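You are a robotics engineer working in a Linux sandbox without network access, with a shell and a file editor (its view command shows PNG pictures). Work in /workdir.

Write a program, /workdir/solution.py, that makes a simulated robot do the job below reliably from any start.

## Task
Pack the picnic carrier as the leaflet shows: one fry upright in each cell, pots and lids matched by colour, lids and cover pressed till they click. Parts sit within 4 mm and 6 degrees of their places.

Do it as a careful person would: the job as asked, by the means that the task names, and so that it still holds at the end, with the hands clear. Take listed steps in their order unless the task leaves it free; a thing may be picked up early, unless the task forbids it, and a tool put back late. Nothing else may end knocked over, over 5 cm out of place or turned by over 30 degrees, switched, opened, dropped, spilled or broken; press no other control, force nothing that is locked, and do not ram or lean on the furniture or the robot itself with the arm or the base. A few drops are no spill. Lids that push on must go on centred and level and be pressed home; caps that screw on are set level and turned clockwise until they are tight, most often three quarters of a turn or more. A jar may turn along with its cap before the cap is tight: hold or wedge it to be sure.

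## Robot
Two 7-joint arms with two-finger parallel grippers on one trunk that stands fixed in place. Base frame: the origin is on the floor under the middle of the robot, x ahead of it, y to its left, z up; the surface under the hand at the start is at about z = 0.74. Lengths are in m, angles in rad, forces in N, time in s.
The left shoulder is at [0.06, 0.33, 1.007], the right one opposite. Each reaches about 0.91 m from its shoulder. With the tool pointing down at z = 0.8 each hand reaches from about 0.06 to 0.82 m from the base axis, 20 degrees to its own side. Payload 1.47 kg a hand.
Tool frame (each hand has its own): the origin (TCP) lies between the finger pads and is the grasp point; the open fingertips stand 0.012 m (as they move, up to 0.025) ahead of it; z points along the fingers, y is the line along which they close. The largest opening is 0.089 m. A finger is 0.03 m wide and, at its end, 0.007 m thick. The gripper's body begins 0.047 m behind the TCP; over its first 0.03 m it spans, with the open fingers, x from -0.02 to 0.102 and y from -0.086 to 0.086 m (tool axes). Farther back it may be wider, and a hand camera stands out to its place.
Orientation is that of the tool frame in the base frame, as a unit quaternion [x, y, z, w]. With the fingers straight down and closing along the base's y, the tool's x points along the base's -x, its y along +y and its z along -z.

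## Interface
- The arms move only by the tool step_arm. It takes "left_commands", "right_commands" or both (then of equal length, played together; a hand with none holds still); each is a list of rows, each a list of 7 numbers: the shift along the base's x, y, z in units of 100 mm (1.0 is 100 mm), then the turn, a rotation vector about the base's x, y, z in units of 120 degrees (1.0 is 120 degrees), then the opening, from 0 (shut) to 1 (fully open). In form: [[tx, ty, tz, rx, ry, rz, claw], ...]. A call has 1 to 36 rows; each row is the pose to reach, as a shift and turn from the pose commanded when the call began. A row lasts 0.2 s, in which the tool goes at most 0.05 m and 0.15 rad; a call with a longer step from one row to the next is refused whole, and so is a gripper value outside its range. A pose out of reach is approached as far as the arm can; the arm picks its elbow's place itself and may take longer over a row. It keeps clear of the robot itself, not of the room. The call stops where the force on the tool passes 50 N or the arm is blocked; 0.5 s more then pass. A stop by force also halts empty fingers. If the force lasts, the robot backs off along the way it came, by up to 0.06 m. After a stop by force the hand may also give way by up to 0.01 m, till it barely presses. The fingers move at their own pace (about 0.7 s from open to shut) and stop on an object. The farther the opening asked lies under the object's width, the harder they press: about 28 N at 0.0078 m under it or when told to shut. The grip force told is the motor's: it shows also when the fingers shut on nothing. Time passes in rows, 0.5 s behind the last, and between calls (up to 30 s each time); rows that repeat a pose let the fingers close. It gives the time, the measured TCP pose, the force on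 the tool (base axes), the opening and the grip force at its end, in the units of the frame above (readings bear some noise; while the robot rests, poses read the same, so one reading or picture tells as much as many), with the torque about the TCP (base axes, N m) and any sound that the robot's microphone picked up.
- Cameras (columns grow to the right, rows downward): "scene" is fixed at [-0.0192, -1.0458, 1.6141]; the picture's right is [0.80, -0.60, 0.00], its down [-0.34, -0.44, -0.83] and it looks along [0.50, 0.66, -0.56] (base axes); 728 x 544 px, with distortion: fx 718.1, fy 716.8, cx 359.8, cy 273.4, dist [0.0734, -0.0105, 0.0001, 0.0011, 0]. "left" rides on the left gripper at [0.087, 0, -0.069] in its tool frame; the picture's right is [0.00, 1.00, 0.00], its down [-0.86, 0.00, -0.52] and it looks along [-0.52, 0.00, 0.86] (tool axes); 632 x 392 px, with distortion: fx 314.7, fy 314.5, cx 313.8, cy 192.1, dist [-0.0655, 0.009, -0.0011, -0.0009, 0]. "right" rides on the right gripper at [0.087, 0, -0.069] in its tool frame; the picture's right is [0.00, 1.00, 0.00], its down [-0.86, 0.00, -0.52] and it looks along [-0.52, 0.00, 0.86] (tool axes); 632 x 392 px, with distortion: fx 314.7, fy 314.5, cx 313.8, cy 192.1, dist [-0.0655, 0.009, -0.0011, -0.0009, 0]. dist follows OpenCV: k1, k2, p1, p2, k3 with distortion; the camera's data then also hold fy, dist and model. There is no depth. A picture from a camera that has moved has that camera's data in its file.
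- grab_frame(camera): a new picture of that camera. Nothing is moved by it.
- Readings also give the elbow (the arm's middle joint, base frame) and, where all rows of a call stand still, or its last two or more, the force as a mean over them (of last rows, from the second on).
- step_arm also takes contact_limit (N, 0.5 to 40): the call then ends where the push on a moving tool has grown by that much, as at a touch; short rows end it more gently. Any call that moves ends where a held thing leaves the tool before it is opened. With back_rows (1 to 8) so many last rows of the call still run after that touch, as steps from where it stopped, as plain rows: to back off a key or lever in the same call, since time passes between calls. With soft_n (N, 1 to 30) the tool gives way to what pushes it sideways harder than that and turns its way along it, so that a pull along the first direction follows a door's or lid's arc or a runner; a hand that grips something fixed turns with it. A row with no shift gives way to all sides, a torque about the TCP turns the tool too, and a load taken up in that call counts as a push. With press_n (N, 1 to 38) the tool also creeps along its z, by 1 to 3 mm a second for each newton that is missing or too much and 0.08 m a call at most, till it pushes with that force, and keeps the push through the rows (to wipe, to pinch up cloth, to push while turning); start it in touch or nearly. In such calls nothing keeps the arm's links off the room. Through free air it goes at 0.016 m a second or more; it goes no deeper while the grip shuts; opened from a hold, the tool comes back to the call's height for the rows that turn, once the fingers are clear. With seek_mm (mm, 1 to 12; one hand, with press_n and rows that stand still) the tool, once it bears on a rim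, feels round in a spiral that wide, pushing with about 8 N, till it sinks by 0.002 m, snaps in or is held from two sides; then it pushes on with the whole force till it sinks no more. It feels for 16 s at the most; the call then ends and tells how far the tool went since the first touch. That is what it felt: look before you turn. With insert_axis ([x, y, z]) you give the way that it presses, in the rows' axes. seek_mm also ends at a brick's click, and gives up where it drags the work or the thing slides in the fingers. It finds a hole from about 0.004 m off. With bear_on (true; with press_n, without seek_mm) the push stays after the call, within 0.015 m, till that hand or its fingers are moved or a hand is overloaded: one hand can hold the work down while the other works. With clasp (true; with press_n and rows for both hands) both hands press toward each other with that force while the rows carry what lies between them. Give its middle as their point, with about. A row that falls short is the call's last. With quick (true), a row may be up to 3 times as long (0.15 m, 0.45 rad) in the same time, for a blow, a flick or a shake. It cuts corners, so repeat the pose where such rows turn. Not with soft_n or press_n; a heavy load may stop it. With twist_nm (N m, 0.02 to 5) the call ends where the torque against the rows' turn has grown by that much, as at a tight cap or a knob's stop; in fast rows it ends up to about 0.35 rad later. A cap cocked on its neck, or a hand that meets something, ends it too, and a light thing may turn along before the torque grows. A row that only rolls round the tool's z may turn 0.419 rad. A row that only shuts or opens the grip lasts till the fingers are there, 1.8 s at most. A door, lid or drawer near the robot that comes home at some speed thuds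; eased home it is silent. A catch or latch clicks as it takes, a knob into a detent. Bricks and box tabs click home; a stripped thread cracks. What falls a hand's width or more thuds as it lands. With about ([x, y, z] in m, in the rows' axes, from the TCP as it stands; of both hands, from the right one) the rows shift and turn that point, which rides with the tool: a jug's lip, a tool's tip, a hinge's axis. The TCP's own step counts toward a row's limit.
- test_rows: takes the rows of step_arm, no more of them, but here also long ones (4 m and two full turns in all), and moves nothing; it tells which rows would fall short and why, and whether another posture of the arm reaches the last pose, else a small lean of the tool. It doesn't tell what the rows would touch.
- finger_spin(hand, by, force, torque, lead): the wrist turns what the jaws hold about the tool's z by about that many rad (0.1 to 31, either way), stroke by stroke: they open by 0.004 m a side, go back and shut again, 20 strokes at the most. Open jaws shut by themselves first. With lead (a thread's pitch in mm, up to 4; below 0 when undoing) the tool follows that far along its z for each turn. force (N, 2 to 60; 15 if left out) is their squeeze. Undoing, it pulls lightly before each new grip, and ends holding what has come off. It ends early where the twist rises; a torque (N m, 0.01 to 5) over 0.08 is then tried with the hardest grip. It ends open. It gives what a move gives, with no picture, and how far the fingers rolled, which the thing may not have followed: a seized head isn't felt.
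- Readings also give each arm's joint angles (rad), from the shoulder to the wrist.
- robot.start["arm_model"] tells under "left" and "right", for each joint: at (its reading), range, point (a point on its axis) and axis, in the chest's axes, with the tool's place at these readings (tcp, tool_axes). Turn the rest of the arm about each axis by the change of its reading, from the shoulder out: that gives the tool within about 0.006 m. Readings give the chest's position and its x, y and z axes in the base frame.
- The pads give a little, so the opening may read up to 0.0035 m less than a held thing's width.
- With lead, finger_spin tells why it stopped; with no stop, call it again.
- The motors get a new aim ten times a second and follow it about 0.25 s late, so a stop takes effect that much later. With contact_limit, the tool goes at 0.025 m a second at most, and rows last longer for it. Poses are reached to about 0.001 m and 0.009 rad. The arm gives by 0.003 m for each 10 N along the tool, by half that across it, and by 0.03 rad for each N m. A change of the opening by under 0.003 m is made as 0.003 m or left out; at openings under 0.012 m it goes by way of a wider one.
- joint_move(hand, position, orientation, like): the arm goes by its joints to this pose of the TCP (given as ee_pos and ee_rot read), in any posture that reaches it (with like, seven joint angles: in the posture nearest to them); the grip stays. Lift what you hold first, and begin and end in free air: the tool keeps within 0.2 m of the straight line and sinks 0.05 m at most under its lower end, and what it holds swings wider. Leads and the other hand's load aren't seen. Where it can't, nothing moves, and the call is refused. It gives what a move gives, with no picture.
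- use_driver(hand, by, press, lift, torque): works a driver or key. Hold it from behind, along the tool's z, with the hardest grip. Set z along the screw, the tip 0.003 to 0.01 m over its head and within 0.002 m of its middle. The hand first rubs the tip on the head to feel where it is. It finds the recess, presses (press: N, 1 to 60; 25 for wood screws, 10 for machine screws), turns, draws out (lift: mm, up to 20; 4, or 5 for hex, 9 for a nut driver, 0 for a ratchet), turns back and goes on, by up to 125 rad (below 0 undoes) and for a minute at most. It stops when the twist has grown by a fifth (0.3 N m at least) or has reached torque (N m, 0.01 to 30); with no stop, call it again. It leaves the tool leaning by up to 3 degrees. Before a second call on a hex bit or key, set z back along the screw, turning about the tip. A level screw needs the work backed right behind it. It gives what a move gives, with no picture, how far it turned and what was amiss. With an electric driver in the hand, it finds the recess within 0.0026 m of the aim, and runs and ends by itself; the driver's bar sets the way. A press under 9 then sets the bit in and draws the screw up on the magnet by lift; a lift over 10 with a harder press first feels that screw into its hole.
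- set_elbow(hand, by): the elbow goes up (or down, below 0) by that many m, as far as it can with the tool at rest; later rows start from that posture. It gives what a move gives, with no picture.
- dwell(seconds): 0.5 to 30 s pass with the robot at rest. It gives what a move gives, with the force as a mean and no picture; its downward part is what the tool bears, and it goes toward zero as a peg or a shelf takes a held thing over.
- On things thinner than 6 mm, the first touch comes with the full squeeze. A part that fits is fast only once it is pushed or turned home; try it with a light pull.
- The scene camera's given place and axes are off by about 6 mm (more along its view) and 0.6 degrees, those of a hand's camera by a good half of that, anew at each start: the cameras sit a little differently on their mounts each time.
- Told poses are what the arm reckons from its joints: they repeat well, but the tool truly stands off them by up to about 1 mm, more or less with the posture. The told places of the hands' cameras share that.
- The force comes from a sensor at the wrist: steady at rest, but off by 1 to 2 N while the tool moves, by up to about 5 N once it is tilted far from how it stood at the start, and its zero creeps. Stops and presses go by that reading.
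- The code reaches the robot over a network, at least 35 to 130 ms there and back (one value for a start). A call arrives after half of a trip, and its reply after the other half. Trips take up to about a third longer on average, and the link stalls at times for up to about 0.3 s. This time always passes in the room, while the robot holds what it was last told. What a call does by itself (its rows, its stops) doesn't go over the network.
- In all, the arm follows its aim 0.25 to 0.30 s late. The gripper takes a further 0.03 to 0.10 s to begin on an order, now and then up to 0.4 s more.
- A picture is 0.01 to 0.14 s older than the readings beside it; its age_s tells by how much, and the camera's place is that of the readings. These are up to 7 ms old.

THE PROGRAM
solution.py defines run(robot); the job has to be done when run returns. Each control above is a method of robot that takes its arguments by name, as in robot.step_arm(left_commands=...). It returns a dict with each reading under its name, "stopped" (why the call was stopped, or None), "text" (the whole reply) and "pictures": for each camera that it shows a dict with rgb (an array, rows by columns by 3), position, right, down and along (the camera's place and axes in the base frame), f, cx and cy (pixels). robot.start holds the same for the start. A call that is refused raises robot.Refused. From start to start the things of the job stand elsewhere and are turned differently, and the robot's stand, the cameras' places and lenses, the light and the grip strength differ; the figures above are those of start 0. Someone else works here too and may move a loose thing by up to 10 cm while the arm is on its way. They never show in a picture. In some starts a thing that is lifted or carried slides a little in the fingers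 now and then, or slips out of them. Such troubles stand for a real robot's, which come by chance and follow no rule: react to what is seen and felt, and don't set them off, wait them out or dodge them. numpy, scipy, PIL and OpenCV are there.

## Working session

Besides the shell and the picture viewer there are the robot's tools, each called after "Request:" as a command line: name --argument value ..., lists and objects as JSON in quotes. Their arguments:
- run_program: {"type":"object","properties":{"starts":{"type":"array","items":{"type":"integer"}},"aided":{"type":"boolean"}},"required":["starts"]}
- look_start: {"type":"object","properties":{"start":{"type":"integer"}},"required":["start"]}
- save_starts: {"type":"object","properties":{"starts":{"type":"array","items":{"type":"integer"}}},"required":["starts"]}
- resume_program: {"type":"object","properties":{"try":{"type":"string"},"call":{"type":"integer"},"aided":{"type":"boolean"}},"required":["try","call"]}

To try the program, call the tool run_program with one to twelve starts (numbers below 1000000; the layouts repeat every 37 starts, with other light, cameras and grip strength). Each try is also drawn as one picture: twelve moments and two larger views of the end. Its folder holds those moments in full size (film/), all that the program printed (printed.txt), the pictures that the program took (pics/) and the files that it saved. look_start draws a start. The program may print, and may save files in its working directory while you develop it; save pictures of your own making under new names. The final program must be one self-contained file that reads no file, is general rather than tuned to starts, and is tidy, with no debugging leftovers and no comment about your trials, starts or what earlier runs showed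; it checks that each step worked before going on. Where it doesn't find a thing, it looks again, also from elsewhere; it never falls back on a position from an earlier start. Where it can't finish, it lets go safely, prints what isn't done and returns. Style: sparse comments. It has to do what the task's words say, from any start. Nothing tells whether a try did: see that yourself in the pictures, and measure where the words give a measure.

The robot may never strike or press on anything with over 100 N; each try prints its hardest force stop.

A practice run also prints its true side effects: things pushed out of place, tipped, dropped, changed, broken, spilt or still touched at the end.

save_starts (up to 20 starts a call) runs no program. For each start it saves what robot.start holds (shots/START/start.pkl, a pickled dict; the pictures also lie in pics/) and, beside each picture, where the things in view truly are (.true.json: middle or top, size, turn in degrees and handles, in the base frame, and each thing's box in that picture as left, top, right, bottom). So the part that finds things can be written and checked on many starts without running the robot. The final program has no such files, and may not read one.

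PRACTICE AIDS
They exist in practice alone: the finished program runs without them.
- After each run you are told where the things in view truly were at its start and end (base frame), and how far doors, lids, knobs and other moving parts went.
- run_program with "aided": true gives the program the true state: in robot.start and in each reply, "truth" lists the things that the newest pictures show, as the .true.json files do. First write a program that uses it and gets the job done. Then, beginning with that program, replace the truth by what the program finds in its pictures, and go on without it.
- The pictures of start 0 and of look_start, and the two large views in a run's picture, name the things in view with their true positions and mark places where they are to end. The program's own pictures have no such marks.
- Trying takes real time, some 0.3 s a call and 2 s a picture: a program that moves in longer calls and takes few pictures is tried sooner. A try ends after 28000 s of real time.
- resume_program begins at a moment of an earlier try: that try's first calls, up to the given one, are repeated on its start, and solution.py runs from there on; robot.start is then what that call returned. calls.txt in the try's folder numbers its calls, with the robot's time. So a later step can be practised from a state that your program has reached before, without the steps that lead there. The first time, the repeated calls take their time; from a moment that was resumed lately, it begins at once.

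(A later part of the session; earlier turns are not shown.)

```bash
cd /workdir && ls && wc -l src/*.py dev/*.py
```

```text
dev
log.txt
pics
runs
shots
solution.py
src
start0
tmp
   288 src/10_geometry.py
   373 src/20_vision.py
   155 src/30_arm.py
   185 src/40_plan.py
   218 src/50_scene.py
   415 src/60_job.py
    74 dev/arm1.py
     5 dev/build.py
    25 dev/cam.py
    98 dev/collect.py
    14 dev/data.py
    84 dev/exp_common.py
   120 dev/geo.py
   107 dev/hooks.py
    55 dev/lib0.py
    31 dev/m_base.py
    19 dev/m_grip.py
    20 dev/m_holder.py
     5 dev/m_leftbase.py
    41 dev/m_rest.py
    22 dev/m_rest2.py
    43 dev/m_rest3.py
    31 dev/m_rest4.py
    14 dev/montage.py
    31 dev/off.py
    50 dev/rl.py
     4 dev/showpk.py
    29 dev/sift_ba.py
    17 dev/st.py
     7 dev/sub.py
     7 dev/truth.py
  2587 total
```

```bash
cd /workdir && cat src/10_geometry.py src/20_vision.py
```

```text
"""Pack the picnic carrier. Lengths are in mm; poses are 4x4 matrices in the robot's base frame."""
from collections import namedtuple
from contextlib import suppress
from copy import copy
from functools import cache
from itertools import combinations, product

import cv2
import numpy as np
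from numpy.linalg import inv, norm
from scipy.ndimage import gaussian_filter1d, maximum_filter1d
from scipy.spatial.transform import Rotation

TABLE = 740.5
SPAN = 88.9


class Trouble(Exception):
    """A step did not work out."""


# ---------------------------------------------------------------- geometry

def rot(vector):
    return Rotation.from_rotvec(vector).as_matrix()


def rotvec(R):
    return Rotation.from_matrix(R[:3, :3]).as_rotvec()


def pose(x=0.0, y=0.0, z=0.0, yaw=0.0, pitch=0.0, roll=0.0):
    T = np.eye(4)
    T[:3, :3] = Rotation.from_euler("ZYX", [yaw, pitch, roll], degrees=True).as_matrix()
    T[:3, 3] = x, y, z
    return T


def apply(T, points):
    return np.asarray(points, float) @ T[:3, :3].T + T[:3, 3]


def shifted(T, x=0.0, y=0.0, z=0.0):
    T = T.copy()
    T[:3, 3] += x, y, z
    return T


def twisted(T, twist, about):
    """T shifted by twist[:3] and turned by twist[3:] about a point."""
    M = np.eye(4)
    M[:3, :3] = rot(twist[3:])
    M[:3, 3] = about + twist[:3] - M[:3, :3] @ about
    return M @ T


def angle(a, b):
    return np.degrees(np.arccos(np.clip(a @ b, -1, 1)))


def gap(A, B, lever=50):
    """Distance between two poses, with their turn counted at the end of a lever."""
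    return norm(A[:3, 3] - B[:3, 3]) + lever * norm(rotvec(A @ inv(B)))


def block(hx, hy, z0, z1, x=0.0, y=0.0, r=0.0):
    return x, y, hx, hy, z0, z1, r


def drum(r, z0, z1, x=0.0, y=0.0):
    return block(r, r, z0, z1, x, y, r)


def frame(hx, hy, wall, z0, z1):
    w = wall / 2
    return [b for s in (-1, 1) for b in (block(w, hy, z0, z1, x=s * (hx - w)), block(hx, w, z0, z1, y=s * (hy - w)))]


def outline(hx, hy, z, x=0.0, y=0.0, r=0.0):
    """Closed polyline of a level rectangle with rounded corners."""
    arc = np.linspace(0, np.pi / 2, 1 if r == 0 else 4 if r < 12 else 11)
    points = [(x + sx * (hx - r) + r * np.cos(a), y + sy * (hy - r) + r * np.sin(a), z)
              for k, (sx, sy) in enumerate(((1, 1), (-1, 1), (-1, -1), (1, -1))) for a in arc + k * np.pi / 2]
    return np.array(points + points[:1])


def circle(r, z, x=0.0, y=0.0):
    return outline(r, r, z, x, y, r)


def posts(hx, hy, z0, z1):
    return [np.array([(x, y, z0), (x, y, z1)]) for x in (-hx, hx) for y in (-hy, hy)]


def lathe(*profile):
    return np.vstack([circle(r, z) for r, z in profile])


def pillow(hx, hy, z0, z1, r):
    """Vertices of a box with rounded edges."""
    steps = [(r * (1 - np.sin(a)), r * (1 - np.cos(a))) for a in (0.15, 0.8, np.pi / 2)]
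    return np.vstack([outline(hx - i, hy - i, z, r=r - i) for i, d in steps for z in (z0 + d, z1 - d)])


def pieces(line, step):
    """Middles and directions of the short pieces of a polyline."""
    out = []
    for a, b in zip(line[:-1], line[1:]):
        length = norm(b - a)
        if length > 0.01:
            n = int(length / step) + 1
            out += [[*(a + (b - a) * (k + 0.5) / n), *((b - a) / length)] for k in range(n)]
    return np.array(out)


def lattice(xs, ys, zs):
    return np.array(list(product(xs, ys, zs)), float)


SIDES = np.array([(np.cos(a), np.sin(a), 0) for a in np.arange(16) * np.pi / 8 + 1e-6])
PLANES = np.vstack([SIDES, (1e-6, 0, 1), (1e-6, 0, -1)])


class Shape:
    """A rigid thing: its solids, the edges that show, and where it has which colour."""

    def __init__(self, solids, paint, lines=(), hull=None, clear=(), rests=((0, 0),), spin=180, ends=False, step=5.0):
        self.solids = [*solids, *clear]
        self.colour = next(iter(paint))
        self.paint, self.hull, self.spin, self.ends, self.step = paint, hull, spin, ends, step
        self.rests = [pose(pitch=pitch, roll=roll) for pitch, roll in rests]
        self.prisms = [np.vstack([outline(hx, hy, z, x, y, r) for z in (z0, z1)]) for x, y, hx, hy, z0, z1, r in self.solids]
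        self.corners = np.vstack(self.prisms)
        self.centre = (self.corners.max(0) + self.corners.min(0)) / 2
        self.half = self.corners.max(0) - self.centre
        self.radius = norm(self.corners - self.centre, axis=1).max()
        self.bounds = np.array([(p @ PLANES.T).max(0) - 0.35 - 0.02 * solid[6] for p, solid in zip(self.prisms, self.solids)])
        self.opaque, self.members = len(solids), [(self, np.eye(4))]
        lines = [line if isinstance(line, tuple) else (line, self.colour) for line in lines]
        marks = [(pieces(np.array(line, float), max(3.0, self.radius / 16)), colour) for line, colour in lines]
        self.lines = np.vstack([np.zeros((0, 6))] + [m for m, _ in marks])
        self.line_colours = np.array([colour for m, colour in marks for _ in m], "U8")
        self.twins = [pose(yaw=a) for a in range(0, 360, spin or 15)]
        self.twins += [twisted(T, np.array([0, 0, 0, np.pi, 0, 0]), self.centre) for T in self.twins if ends]

    def hides(self, T, points, eye, clear=False):
        """Which points the shape at T hides from the eye, counting its clear parts or not."""
        out = np.zeros(len(points), bool)
        back = inv(T)
        start, ray = apply(back, points), apply(back, eye) - apply(back, points)
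        ray /= norm(ray, axis=1)[:, None]
        along = np.maximum(((self.centre - start) * ray).sum(1), 0)
        near = norm(start + ray * along[:, None] - self.centre, axis=1) < self.radius
        rate = (ray[near] @ PLANES.T)[:, None]
        t = (self.bounds[:None if clear else self.opaque] - (start[near] @ PLANES.T)[:, None]) / rate
        enter, leave = np.where(rate < 0, t, 0.3).max(2), np.where(rate > 0, t, 1e9).min(2)
        out[near] = (enter < leave).any(1)
        return out

    def holds(self, T, points):
        """Which points lie inside the shape at T."""
        return ((apply(inv(T), points) @ PLANES.T)[:, None] < self.bounds).all(2).any(1)

    def resting(self, T, floor):
        return shifted(T, z=floor - apply(T, self.corners)[:, 2].min())

    def levelled(self, T):
        """T set straight if the shape stands nearly on a face, else None."""
        up = T[2, :3] * (abs(T[2, :3]) > 0.17)
        if np.count_nonzero(up) == 1 or not self.spin and not up[2]:
            return twisted(T, np.r_[0, 0, 0, np.cross(T[:3, :3] @ up / norm(up), (0, 0, 1))], apply(T, self.centre))
        return None

    def joined(self, members):
        """This shape together with others that sit in it."""
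        whole = copy(self)
        whole.members = self.members + members
        whole.paint = self.paint | {part.colour: apply(local, part.paint[part.colour])
                                    for part, local in members if part.colour != "white"}
        return whole

    def chunks(self, T):
        """Convex clouds that make up the shape at T, cut short where it slopes."""
        for prism, solid in zip(self.prisms, self.solids):
            count = 1 + int((solid[5] - solid[4]) / 8 * (0.08 < abs(T[2, 2]) < 0.995))
            low, high = np.split(prism, 2)
            for k in range(count):
                yield apply(T, np.vstack([low + (high - low) * (k + i) / count for i in (0, 1)]))


RINGS = {"white": -55, "purple": 0, "yellow": 55}
LYING = ((0, 0), (0, 90), (0, 180))


def base_shape():
    rings = [(x, 37) for x in RINGS.values()]
    solids = [block(89.8, 70.8, 0, 6), *frame(91, 72, 8, 4, 15.8), *frame(84.3, 65.3, 2, 6, 28),
              block(82, 1.4, 6, 25.5, y=9.6), block(1.4, 36, 6, 25.5, 23.6, -27), block(29, 1.4, 6, 25.5, 53, -16.5),
              drum(22, 6, 24, 53.6, -40.6), *(drum(25.6, 6, 22, x, y) for x, y in rings)]
    lines = [outline(89.9, 70.9, 0), outline(91, 72, 15.8), outline(82.3, 63.3, 28), circle(22, 24, 53.6, -40.6),
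             *((circle(25.6, 22, x, 37), colour) for colour, x in RINGS.items())]
    for s in (-1.4, 1.4):
        lines += [[(-82, 9.6 + s, 25.5), (82, 9.6 + s, 25.5)], [(23.6 + s, -63, 25.5), (23.6 + s, 8, 25.5)],
                  [(26, -16.5 + s, 25.5), (82, -16.5 + s, 25.5)]]
    paint = {"teal": pieces(outline(84, 65, 16), 16)[:, :3]}
    paint.update({colour: circle(23.5, 21, x, 37)[:-1:4] for colour, x in RINGS.items() if colour != "white"})
    return Shape(solids, paint, lines, spin=360, step=9)


def pot_shape(colour):
    profile = (19, 0), (19.8, 2), (21.3, 33), (21.9, 39), (21, 42)
    return Shape([drum(19.5, 0, 20), drum(21.4, 20, 41.5)], {colour: lathe((19.5, 41), (19.5, 40), (17, 24), (16, 8))[::7]},
                 [circle(18.4, 42)], lathe(*profile), rests=LYING, spin=0)


def lid_shape(colour):
    profile = (25.3, 0.5), (25.3, 10.5), (24.4, 12)
    return Shape([drum(25.3, 0, 11.6)], {colour: lathe((22, 11), (12, 11))[::5]}, [circle(24.4, 12)], lathe(*profile),
                 rests=((0, 0), (0, 180), (0, 90)), spin=0)


def divider_shape(half, slots, mouth):
    lines = [[(x + s, y, mouth), (x + s, y, 25)] for x in slots for s in (-1.7, 1.7) for y in (-1.5, 1.5)]
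    lines += [[(-half, y, 50), (half, y, 50)] for y in (-1.5, 1.5)]
    lines += 3 * [[(x, -1.5, z), (x, 1.5, z)] for x in (-half, half) for z in (0, 50)]
    paint = np.vstack([lattice(np.linspace(4 - half, half - 4, n), [0], zs) for n, zs in ((5, [6, 28]), (12, [49.9]))])
    return Shape([block(half, 1.5, 0, 50)], {"white": paint},
                 lines, lattice([-half, half], [-1.5, 1.5], [0, 50]), rests=((0, 90),), step=4)


BASE = base_shape()
POTS = {colour: pot_shape(colour) for colour in RINGS}
LIDS = {colour: lid_shape(colour) for colour in RINGS}
LONG = divider_shape(47.5, (-16.5, 16.5), 48)
SHORT = divider_shape(31, (0,), 2)
SHAKER = Shape([drum(17, 0, 66)], {"green": lathe((14, 62), (7, 65))[::6], "beige": lathe((12, 12))[::6]},
               [circle(17, 52)], lathe((16.5, 0), (17, 1), (17, 62.3), (13.5, 66)), rests=LYING, spin=0, step=4)
ICE = Shape([block(27, 10, 0, 62, r=4)], {"blue": lattice([-23, 0, 23], [-7, 7], [5, 31, 58])},
            hull=pillow(27, 10, 0, 62, 4), rests=((0, 0), (0, 90), (90, 0)), ends=True, step=4)
HOLDER = Shape([block(50, 33.5, 0, 4), *frame(51, 34.5, 2.6, 1, 50)],
               {"red": lattice([-47, -16, 16, 47], [-31, 31], [5, 46])},
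               [outline(51, 34.5, 50), outline(48.8, 32.3, 50), outline(50.6, 34.1, 1), *posts(51, 34.5, 4, 50)],
               rests=((0, 0), (0, 90), (90, 0), (0, 180)), step=6)
FRY = Shape([block(10.2, 9.6, 0, 76, r=3)], {"gold": lattice([-6, 6], [-6, 6], [5, 27, 49, 71])},
            hull=pillow(9.3, 9.1, 0.5, 75.5, 3.5), rests=((0, 90), (0, 0)), spin=90, ends=True, step=4)
COVER = Shape([block(38.4, 7.5, 82, 104.5, r=2), *frame(89.1, 70.1, 3.1, 0, 11.5)],
              {"teal": np.vstack([lattice(np.linspace(-33, 33, 8), [-4, 4], [97]), pieces(outline(88, 69, 6), 30)[:, :3]])},
              [outline(hx, hx - 19, z) for hx in (89.1, 86) for z in (0, 11.5)], pillow(38.4, 7.5, 82.5, 104.5, 2.5),
              clear=[block(88.7, 69.7, 0, 81.7)], step=5)
RACK = Shape([block(42, 59, 0, 17.5)], {"wood": lattice([-36, 0, 36], [-53, -25, -12, 12, 25, 53], [15])},
             [outline(42, 59, 17.5), outline(42, 59, 0)], step=6)
TRAY = Shape([block(98, 70, 0, 12), *frame(105, 76, 6, 0, 16)], {"steel": pieces(outline(96, 68, 12), 22)[:, :3]},
             [outline(105, 76, 16, r=16)], step=10)
LEAFLET = Shape([block(2, 212, -3, 303, x=2)],
                {"white": np.vstack([lattice([0], np.linspace(-200, 200, 12), [10]), lattice([0], [-204, 204], [50, 100, 150])])},
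                [[(0, -212, 303), (0, -212, 0), (0, 212, 0), (0, 212, 303)]], rests=((30, 0),), spin=360, step=10)


def tip_depth(opening):
    return np.interp(opening, [0, 22, 49, 70, 89], [24.5, 25, 23, 18.5, 12])


def gripper(opening):
    """Convex pieces of the hand in its tool frame, each between two rectangles (x0, x1, y0, y1, z); fingers first."""
    h, tip = opening / 2, tip_depth(opening)
    y, z = (np.interp(opening, [0, 22, 49, 89], v) for v in ([49, 60, 69, 83], [-38, -43, -50, -70]))
    finger = [((-15, 15, h, h + 6.5, tip), (-15, 15, h, h + 6.5, tip - 12)),
              ((-15, 15, h, h + 12, tip - 12), (-15, 15, h, h + 12, tip - 38)),
              ((-15, 15, h, h + 16, tip - 38), (-11, 11, h * 0.5 + 5, y, min(z, tip - 55)))]
    finger += [tuple((x0, x1, -y1, -y0, z) for x0, x1, y0, y1, z in piece) for piece in finger]
    return finger + [((-11, 11, -y, y, min(z, -47)), (-11, 11, -y, y, z - 22)),
                     ((-24, 30, -51, 51, -47), (-37, 37, -45, 45, -150)),
                     ((-57, -30, -16, 16, -78), (-57, -30, -16, 16, -118)),
                     ((90, 100, -16, 16, -62), (72, 113, -16, 16, -82)),
                     ((72, 113, -16, 16, -82), (30, 60, -16, 16, -150)),
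                     ((-42, 42, -42, 42, -150), (-48, 48, -48, 48, -260))]


def skin(piece, spacing):
    """Points on the surface of a piece of the hand."""
    (a, b), size = np.array(piece, float), np.abs(np.diff(piece[0][:4]))[::2]
    counts = [int(s / spacing) + 2 for s in (*size, abs(a[4] - b[4]))]
    grid = lattice(*(np.linspace(0, 1, n) for n in counts))
    u, v, w = grid[((grid == 0) | (grid == 1)).any(1)].T
    x0, x1, y0, y1, z = (a + (b - a) * w[:, None]).T
    return np.c_[x0 + (x1 - x0) * u, y0 + (y1 - y0) * v, z]


# ---------------------------------------------------------------- vision

# hue, its tolerance, least and greatest saturation; all against the table's colour
COLOURS = {"red": (2, 16, 0.35, 9), "wood": (54, 9, 0.24, 0.58), "gold": (65, 11, 0.3, 0.7), "yellow": (77, 9, 0.48, 9),
           "beige": (73, 10, 0.22, 0.52), "green": (139, 16, 0.28, 9), "teal": (187, 16, 0.15, 9),
           "steel": (223, 16, 0.12, 0.44), "blue": (223, 15, 0.44, 9), "purple": (302, 22, 0.2, 9)}
RANDOM = np.random.default_rng(1)


def ramp(value, low, high):
    return np.clip((value - low) / (high - low), 0, 1)


def camera_pose(picture):
    u, _, v = np.linalg.svd(np.array([picture["right"], picture["down"], picture["along"]], float).T)
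    T = pose(*np.array(picture["position"]) * 1000)
    T[:3, :3] = u @ v
    return T


class View:
    """An undistorted picture of a hand's camera."""

    def __init__(self, picture, arm):
        self.arm, self.opening, self.shade = arm, arm.width, 0.6 if arm.load else 0.0
        self.K = np.array([[picture["f"], 0, picture["cx"]], [0, picture["fy"], picture["cy"]], [0, 0, 1]])
        self.size = picture["rgb"].shape[1::-1]
        maps = cv2.initUndistortRectifyMap(self.K, np.array(picture["dist"], float), None, self.K, self.size, cv2.CV_32F)
        self.rgb = cv2.remap(picture["rgb"], *maps, cv2.INTER_CUBIC, borderMode=cv2.BORDER_REPLICATE)
        self.tool, self.cache = arm.T, {}

    @property
    def T(self):
        return self.tool @ self.arm.camera

    def project(self, points):
        q = apply(inv(self.T), points) @ self.K.T
        return q[..., :2] / np.maximum(q[..., 2:], 1.0)

    def scale(self, point):
< truncated lines 329-372 >
...   seen[seen] = ~shape.hides(T, points[seen], self.T[:3, 3])
        return seen

    def edges(self, shape, T, others):
        """Visible edge points of a shape with their picture normals, colours, and whether they bound it."""
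        points, along = apply(T, shape.lines[:, :3]), shape.lines[:, 3:] @ T[:3, :3].T
        colours, outer = shape.line_colours, np.zeros(len(points), bool)
        if shape.hull is not None:
            cloud = apply(T, shape.hull)
            uv = self.project(cloud)
            order = cv2.convexHull(uv.astype(np.float32), returnPoints=False)[:, 0]
            order = np.r_[order, order[0]]
            way = np.r_[0, np.cumsum(norm(np.diff(uv[order], axis=0), axis=1))]
            count = int(np.clip(way[-1] / 4, 24, 110))
            at = (np.arange(count) + 0.5) / count * way[-1]
            rim, ahead = (np.array([np.interp(at + d, way, c) for c in cloud[order].T]).T for d in (0, 0.05))
            points, along = np.vstack([points, rim]), np.vstack([along, (ahead - rim) / norm(ahead - rim + 1e-9, axis=1)[:, None]])
            colours, outer = np.r_[colours, [shape.colour] * count], np.r_[outer, np.ones(count, bool)]
        tangent = self.project(points + 0.1 * along) - self.project(points)
        length = norm(tangent, axis=1)
        seen = self.visible(points, others) & (length > 0.015 * self.scale(T[:3, 3]))
        if (seen & ~outer).any():
            seen[seen & ~outer] = ~shape.hides(T, points[seen & ~outer], self.T[:3, 3])
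        normals = tangent[seen, ::-1] * (1, -1) / length[seen, None]
        return points[seen], normals, colours[seen], outer[seen]


class Trace:
    """The picture's profiles across the edges that a shape at T would show."""

    def __init__(self, view, shape, T, others, reach):
        self.view = view
        self.points, normals, colours, outer = view.edges(shape, T, others)
        self.offsets = np.arange(-2 * reach, 2 * reach + 1) / 2
        self.count = len(self.points)
        if not self.count:
            return
        uv = view.project(self.points)
        line = uv[:, None] + (np.arange(-2 * reach - 4, 2 * reach + 5) / 2)[:, None] * normals[:, None]
        sideways = normals[:, None, ::-1] * (1.5, -1.5)
        soft = view.rgb.astype(np.float32)
        profile = sum(cv2.remap(soft, (line + k * sideways).astype(np.float32), None, cv2.INTER_CUBIC,
                                borderMode=cv2.BORDER_REPLICATE) for k in (-1, 0, 1)) / 3
        self.slope = norm(gaussian_filter1d(profile, 1.4, axis=1, order=1), axis=2)[:, 4:-4] * 2
        contrast = self.slope / (profile.mean(2)[:, 4:-4] + 40)
        match = np.zeros(line.shape[:2])
        for name in set(colours):
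            own = colours == name
            names = shape.paint if shape is SHAKER else [name]
            match[own] = np.max([view.lookup(view.colour(n), line[own]) for n in names], 0) / 255
        inside, outside = match[:, :-8], match[:, 8:]
        tint = np.where(outer[:, None], 0.35 * inside + 0.65 * ramp(inside - outside, 0, 0.4), np.maximum(inside, outside))
        crest = ramp(self.slope / (maximum_filter1d(self.slope, 5, axis=1) + 1e-6), 0.6, 1)
        self.evidence = crest * contrast ** 2 / (contrast ** 2 + 0.04 ** 2) * (0.45 + 0.55 * tint) * view.sees(line[:, 4:-4])
        local = apply(inv(view.T), self.points)
        flat = normals * np.diag(view.K)[:2]
        self.gain = (np.c_[flat, -(flat * local[:, :2]).sum(1) / local[:, 2]] / local[:, 2:]) @ view.T[:3, :3].T

    def jacobian(self, about):
        """Pixels along the normals for each unit of a twist about a point."""
        return np.c_[self.gain, np.cross(self.points - about, self.gain)]

    def peaks(self):
        """Offsets of the likeliest edges and their weights."""
        s = self.slope
        merit = self.evidence[:, 1:-1] * (s[:, 1:-1] >= s[:, :-2]) * (s[:, 1:-1] > s[:, 2:])
        merit = merit * np.sqrt(s[:, 1:-1]) * np.exp(-(self.offsets[1:-1] / self.offsets[-1]) ** 2)
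        i, j = np.arange(self.count), merit.argmax(1) + 1
        bend = np.minimum(s[i, j - 1] - 2 * s[i, j] + s[i, j + 1], -1e-6)
        return self.offsets[j] + 0.25 * (s[i, j - 1] - s[i, j + 1]) / bend, self.evidence[i, j] * (merit.max(1) > 0)

    def support(self):
        middle = len(self.offsets) // 2
        return self.evidence[:, middle - 1:middle + 2].max(1)


def placed(shape, T, others):
    """The members of a shape at T, each with all that may hide it."""
    members = [(part, T @ local) for part, local in shape.members]
    return [(part, at, others + [m for m in members if m[1] is not at]) for part, at in members]


def traces(shape, T, views, others, reach):
    centre = apply(T, shape.centre)
    found = [Trace(v, *member, int(min(45, 2 + reach * v.scale(centre))))
             for v in views for member in placed(shape, T, others)]
    return [t for t in found if t.count > 5]


def freedom(shift, turn, axes=np.eye(3)):
    """Twists, as columns, that span how far a pose may be off: mm and degrees along the given axes."""
    return np.kron(np.eye(2), axes[:3, :3]) * np.r_[np.broadcast_to(shift, 3), np.radians(np.broadcast_to(turn, 3))]


def sweep(shape, T, views, others, spread):
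    """Try many twists within the spread and return the one whose edges the pictures bear out best."""
    centre = apply(T, shape.centre)
    reach = 1.3 * (norm(spread[:3], 2) + 0.7 * shape.radius * norm(spread[3:], 2))
    found = traces(shape, T, views, others, reach)
    best = np.zeros(6)
    rates = [t.jacobian(centre) @ spread for t in found]
    for size in (1, 0.4, 0.15) if found else ():
        tries = np.vstack([best, best + RANDOM.uniform(-size, size, (400, 6))])
        merit = 0
        for t, rate in zip(found, rates):
            slop = max(size * np.sqrt((rate ** 2).sum(1).mean()) / 3, 0.7)
            smooth = gaussian_filter1d(maximum_filter1d(t.evidence, 2 * int(slop / 2) + 1, axis=1), slop, axis=1)
            index = np.clip((rate @ tries.T - t.offsets[0]) * 2 + 0.5, 0, len(t.offsets) - 1).astype(int)
            merit = merit + np.take_along_axis(smooth, index, 1).sum(0)
        best = tries[np.argmax(merit * (1 - 0.015 * (tries ** 2).sum(1)))]
    return best


def solve(rows, offsets, weights, prior):
    """Robust least squares for unknowns in units of their spread, which stand at prior."""
    step = np.zeros(len(prior))
    for scale in (3, 1.5, 0.8, 0.5, 0.5):
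        w = weights / (1 + ((offsets - rows @ step) / scale) ** 2)
        step = np.linalg.solve((rows.T * w) @ rows + 4 * np.eye(len(prior)), (rows.T * w) @ offsets - 4 * prior)
    return step


def fit(shape, start, views, others, spread):
    """The pose near start that fits the pictures, and how well it does, from 0 to 1."""
    T, moved = start, np.zeros(6)
    for size in 1, 0.4, 0.16, 0, 0:
        if size:
            moved += size * sweep(shape, T, views, others, spread * size)
        elif found := traces(shape, T, views, others, 0):
            offsets, weights = np.hstack([t.peaks() for t in found])
            rows = np.vstack([t.jacobian(apply(T, shape.centre)) for t in found]) @ spread
            moved += solve(rows, offsets, weights / max(weights.sum() / 16, 1), moved)
        T = twisted(start, spread @ moved, apply(start, shape.centre))
    return T, quality(shape, T, views, others)


def quality(shape, T, views, others):
    support = np.hstack([[0] * 4] + [t.support() for t in traces(shape, T, views, others, 0)]).mean()
    agree = []
    for part, at, hiding in placed(shape, T, others):
        for name, points in part.paint.items():
            points = apply(at, points)
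            seen = np.hstack([v.lookup(v.colour(name, 1), v.project(points[v.visible(points, hiding)])) for v in views])
            if len(seen):
                seen = np.sort(seen)[len(seen) // 2 * (name == "white"):]
                agree += [seen.mean() / 255] * (2 if name == part.colour else 1)
    return support * ramp(np.mean(agree or [0]), 0, 0.5)


def hunches(shape, views, others, area, stances, count, table):
    """Poses in an area (x0, x1, y0, y1) and in the given stances at which the colours suggest the shape."""
    step, pad = shape.step, int(shape.radius / shape.step) + 4
    xs, ys = (np.arange(area[k] - pad * step, area[k + 1] + pad * step, step) for k in (0, 2))
    grid = np.stack(np.meshgrid(xs, ys, 0, indexing="ij"), -1).reshape(-1, 3)

    @cache
    def layer(name, z):
        points, total, seen = grid + (0, 0, z), 0, 0.1
        for view in views:
            uv = view.project(points)
            sees = view.sees(uv)
            blur = int(np.clip(0.5 * step * view.scale(np.median(points[sees], 0)), 1, 8)) if sees.any() else 1
            match = view.lookup(view.colour(name, blur), uv) * sees / 255
            sees[match > 0.2] = view.visible(points[match > 0.2], others)
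            total, seen = total + match * sees, seen + sees
        return (total / seen).astype(np.float32).reshape(len(xs), len(ys))

    def agreement(name, points):
        cells = np.clip(np.round(points[:, :2] / step).astype(int) + pad, 0, 2 * pad)
        return sum(layer(name, round(z / 7) * 7)[i:len(xs) - 2 * pad + i, j:len(ys) - 2 * pad + j]
                   for (i, j), z in zip(cells, points[:, 2])) / len(points)

    found, on_table = [], table[cells_of(grid)].reshape(len(xs), len(ys))[pad:-pad, pad:-pad] | ~table.any()
    for stance in stances:
        for T in turns(shape, shifted(stance, *-apply(stance, shape.centre)[:2])):
            score = sum(agreement(name, lit(shape, name, T)) for name in shape.paint) / len(shape.paint)
            score -= (0.95 if shape.colour == "white" else 0.7) * agreement(shape.colour, surround(shape, T))
            tops = np.argwhere((score == cv2.dilate(score, np.ones((5, 5)))) & (score > 0.08) & on_table)
            tops = sorted(tops, key=lambda top: -score[tuple(top)])[:2 * count]
            found += [(score[i, j], shifted(T, xs[i + pad], ys[j + pad])) for i, j in tops]
    best = []
    for _, T in sorted(found, key=lambda f: -f[0]):
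        if all(apart(shape, T, other) > 3 * step for other in best) and not intrudes(shape, T, others):
            best.append(T)
        if len(best) == count:
            break
    return best


def lit(shape, name, T):
    """Where a shape shows a colour; white is told from the table only on top."""
    points = apply(T, shape.paint[name])
    return points[points[:, 2] >= np.median(points[:, 2]) - 1] if name == "white" and shape is not LEAFLET else points


def intrudes(shape, T, others, exempt=None):
    points, foot = apply(T, shape.paint[shape.colour]), apply(T, shape.centre)
    foot[2] = apply(T, shape.corners)[:, 2].min() + 3
    return any(other.holds(at, points).mean() > 0.15 or other.holds(at, foot[None])[0]
               for other, at in others if other is not exempt)


def surround(shape, T):
    """Points just beside a shape, where its colour should have ended."""
    if shape is LEAFLET:
        return apply(T, np.vstack([lattice([0], np.linspace(-200, 200, 6), [-18]), lattice([0], [-232, 232], [10, 70, 130])]))
    reach = (shape.half / (abs(SIDES @ T[:3, :3]) + 1e-6)).min(1) + 1.5 * shape.step
    return SIDES * reach[:, None] + (*apply(T, shape.centre)[:2], lit(shape, shape.colour, T)[:, 2].mean())


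def turns(shape, stance):
    upright = abs(stance[2, 2]) > 0.99
    if shape is LEAFLET:
        yaws = np.arange(-24, 25, 4)
    elif upright and not shape.spin:
        yaws = [0]
    else:
        full = shape.spin if upright else 180 if shape.ends else 360
        yaws = np.linspace(0, full, int(np.radians(full) * shape.radius / shape.step / 2) + 1, endpoint=False)
    return [pose(yaw=yaw) @ stance for yaw in yaws]


def apart(shape, A, B):
    """Roughly how far the farthest point of a shape lies between two poses that may differ by its symmetry."""
    def turn(k):
        return norm(A[:3, k] - B[:3, k]), norm(A[:3, k] + B[:3, k])

    tilt = min(turn(2)) if shape.ends else turn(2)[0]
    spin = 0 if shape.spin < 180 else min(turn(0)) if shape.spin == 180 else turn(0)[0]
    return norm(apply(A, shape.centre) - apply(B, shape.centre)) + max(tilt, spin) * shape.radius


def best_views(shape, T, views, count=3):
    def merit(view):
        return view.sees(view.project(apply(T, shape.corners))).mean() ** 2 * view.scale(apply(T, shape.centre)) ** 0.5

    return sorted(views, key=merit, reverse=True)[:count]


def search(shape, views, others, area, stances, loose, table):
    """The pose of a shape in an area that fits the pictures best, and how well it does."""
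    def refit(T):
        T, q = fit(shape, T, best_views(shape, T, views), others, spread)
        return T, q * (not intrudes(shape, T, others))

    slop = 1.6 * shape.step
    turn = 1.3 * np.degrees(slop / shape.radius)
    spread = freedom(slop, 1.5 * turn) if loose else freedom((slop, slop, 1), (0, 0, turn))
    found = [(None, 0.0)]
    count = (10 if shape.colour == "white" else 2) + 2 * len(stances)
    for T in hunches(shape, views, others, area, stances, count, table):
        found.append(refit(T))
        if found[-1][1] > 0.75 and len(stances) == 1:
            break
    found += [refit(T) for T, q in sorted(found, key=lambda f: -f[1])[:2] if 0.25 < q < 0.75]
    return max(found, key=lambda f: f[1])


def table_grey(views):
    pixels = np.vstack([v.rgb[:240:4, ::4].reshape(-1, 3) for v in views]).astype(np.float32)
    plain = (pixels.min(1) > 50) & (pixels.max(1) < 1.5 * pixels.min(1)) & (pixels[:, 0] > 0.85 * pixels[:, 2])
    return np.median(pixels[plain], 0)


def calibrate(arm, views, T, others):
    """Find how the camera sits on its mount from several views of the base; returns the base's pose and quality."""
    own = [fit(BASE, T, [v], others, freedom((10, 10, 7), (0, 0, 3)))[0] for v in views]
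    spread, play, total = freedom((20, 20, 2), (0.3, 0.3, 5)), freedom(10, 1.2), np.zeros(12)
    for _ in range(4):
        rows, offsets, weights, centre = [], [], [], apply(T, BASE.centre)
        for view, at in zip(views, own):
            for t in traces(BASE, at, [view], others, 0):
                offset, weight = t.peaks()
                common = apply(T @ inv(at), t.points)
                offsets.append(offset - ((common - t.points) * t.gain).sum(1))
                weights.append(weight)
                rows.append(np.c_[t.jacobian(centre) @ spread,
                                  -t.jacobian(view.T[:3, 3]) @ np.kron(np.eye(2), view.T[:3, :3]) @ play])
        if not rows:
            return T, 0.0
        step = solve(np.vstack(rows), np.hstack(offsets), np.hstack(weights), total)
        total += step
        T = twisted(T, spread @ step[:6], centre)
        arm.camera = twisted(arm.camera, np.kron(np.eye(2), arm.camera[:3, :3]) @ play @ step[6:], arm.camera[:3, 3])
        own = [T] * len(views)
    for view in views:
        view.cache.clear()
    return T, min(quality(BASE, T, [v], others) for v in views)
```

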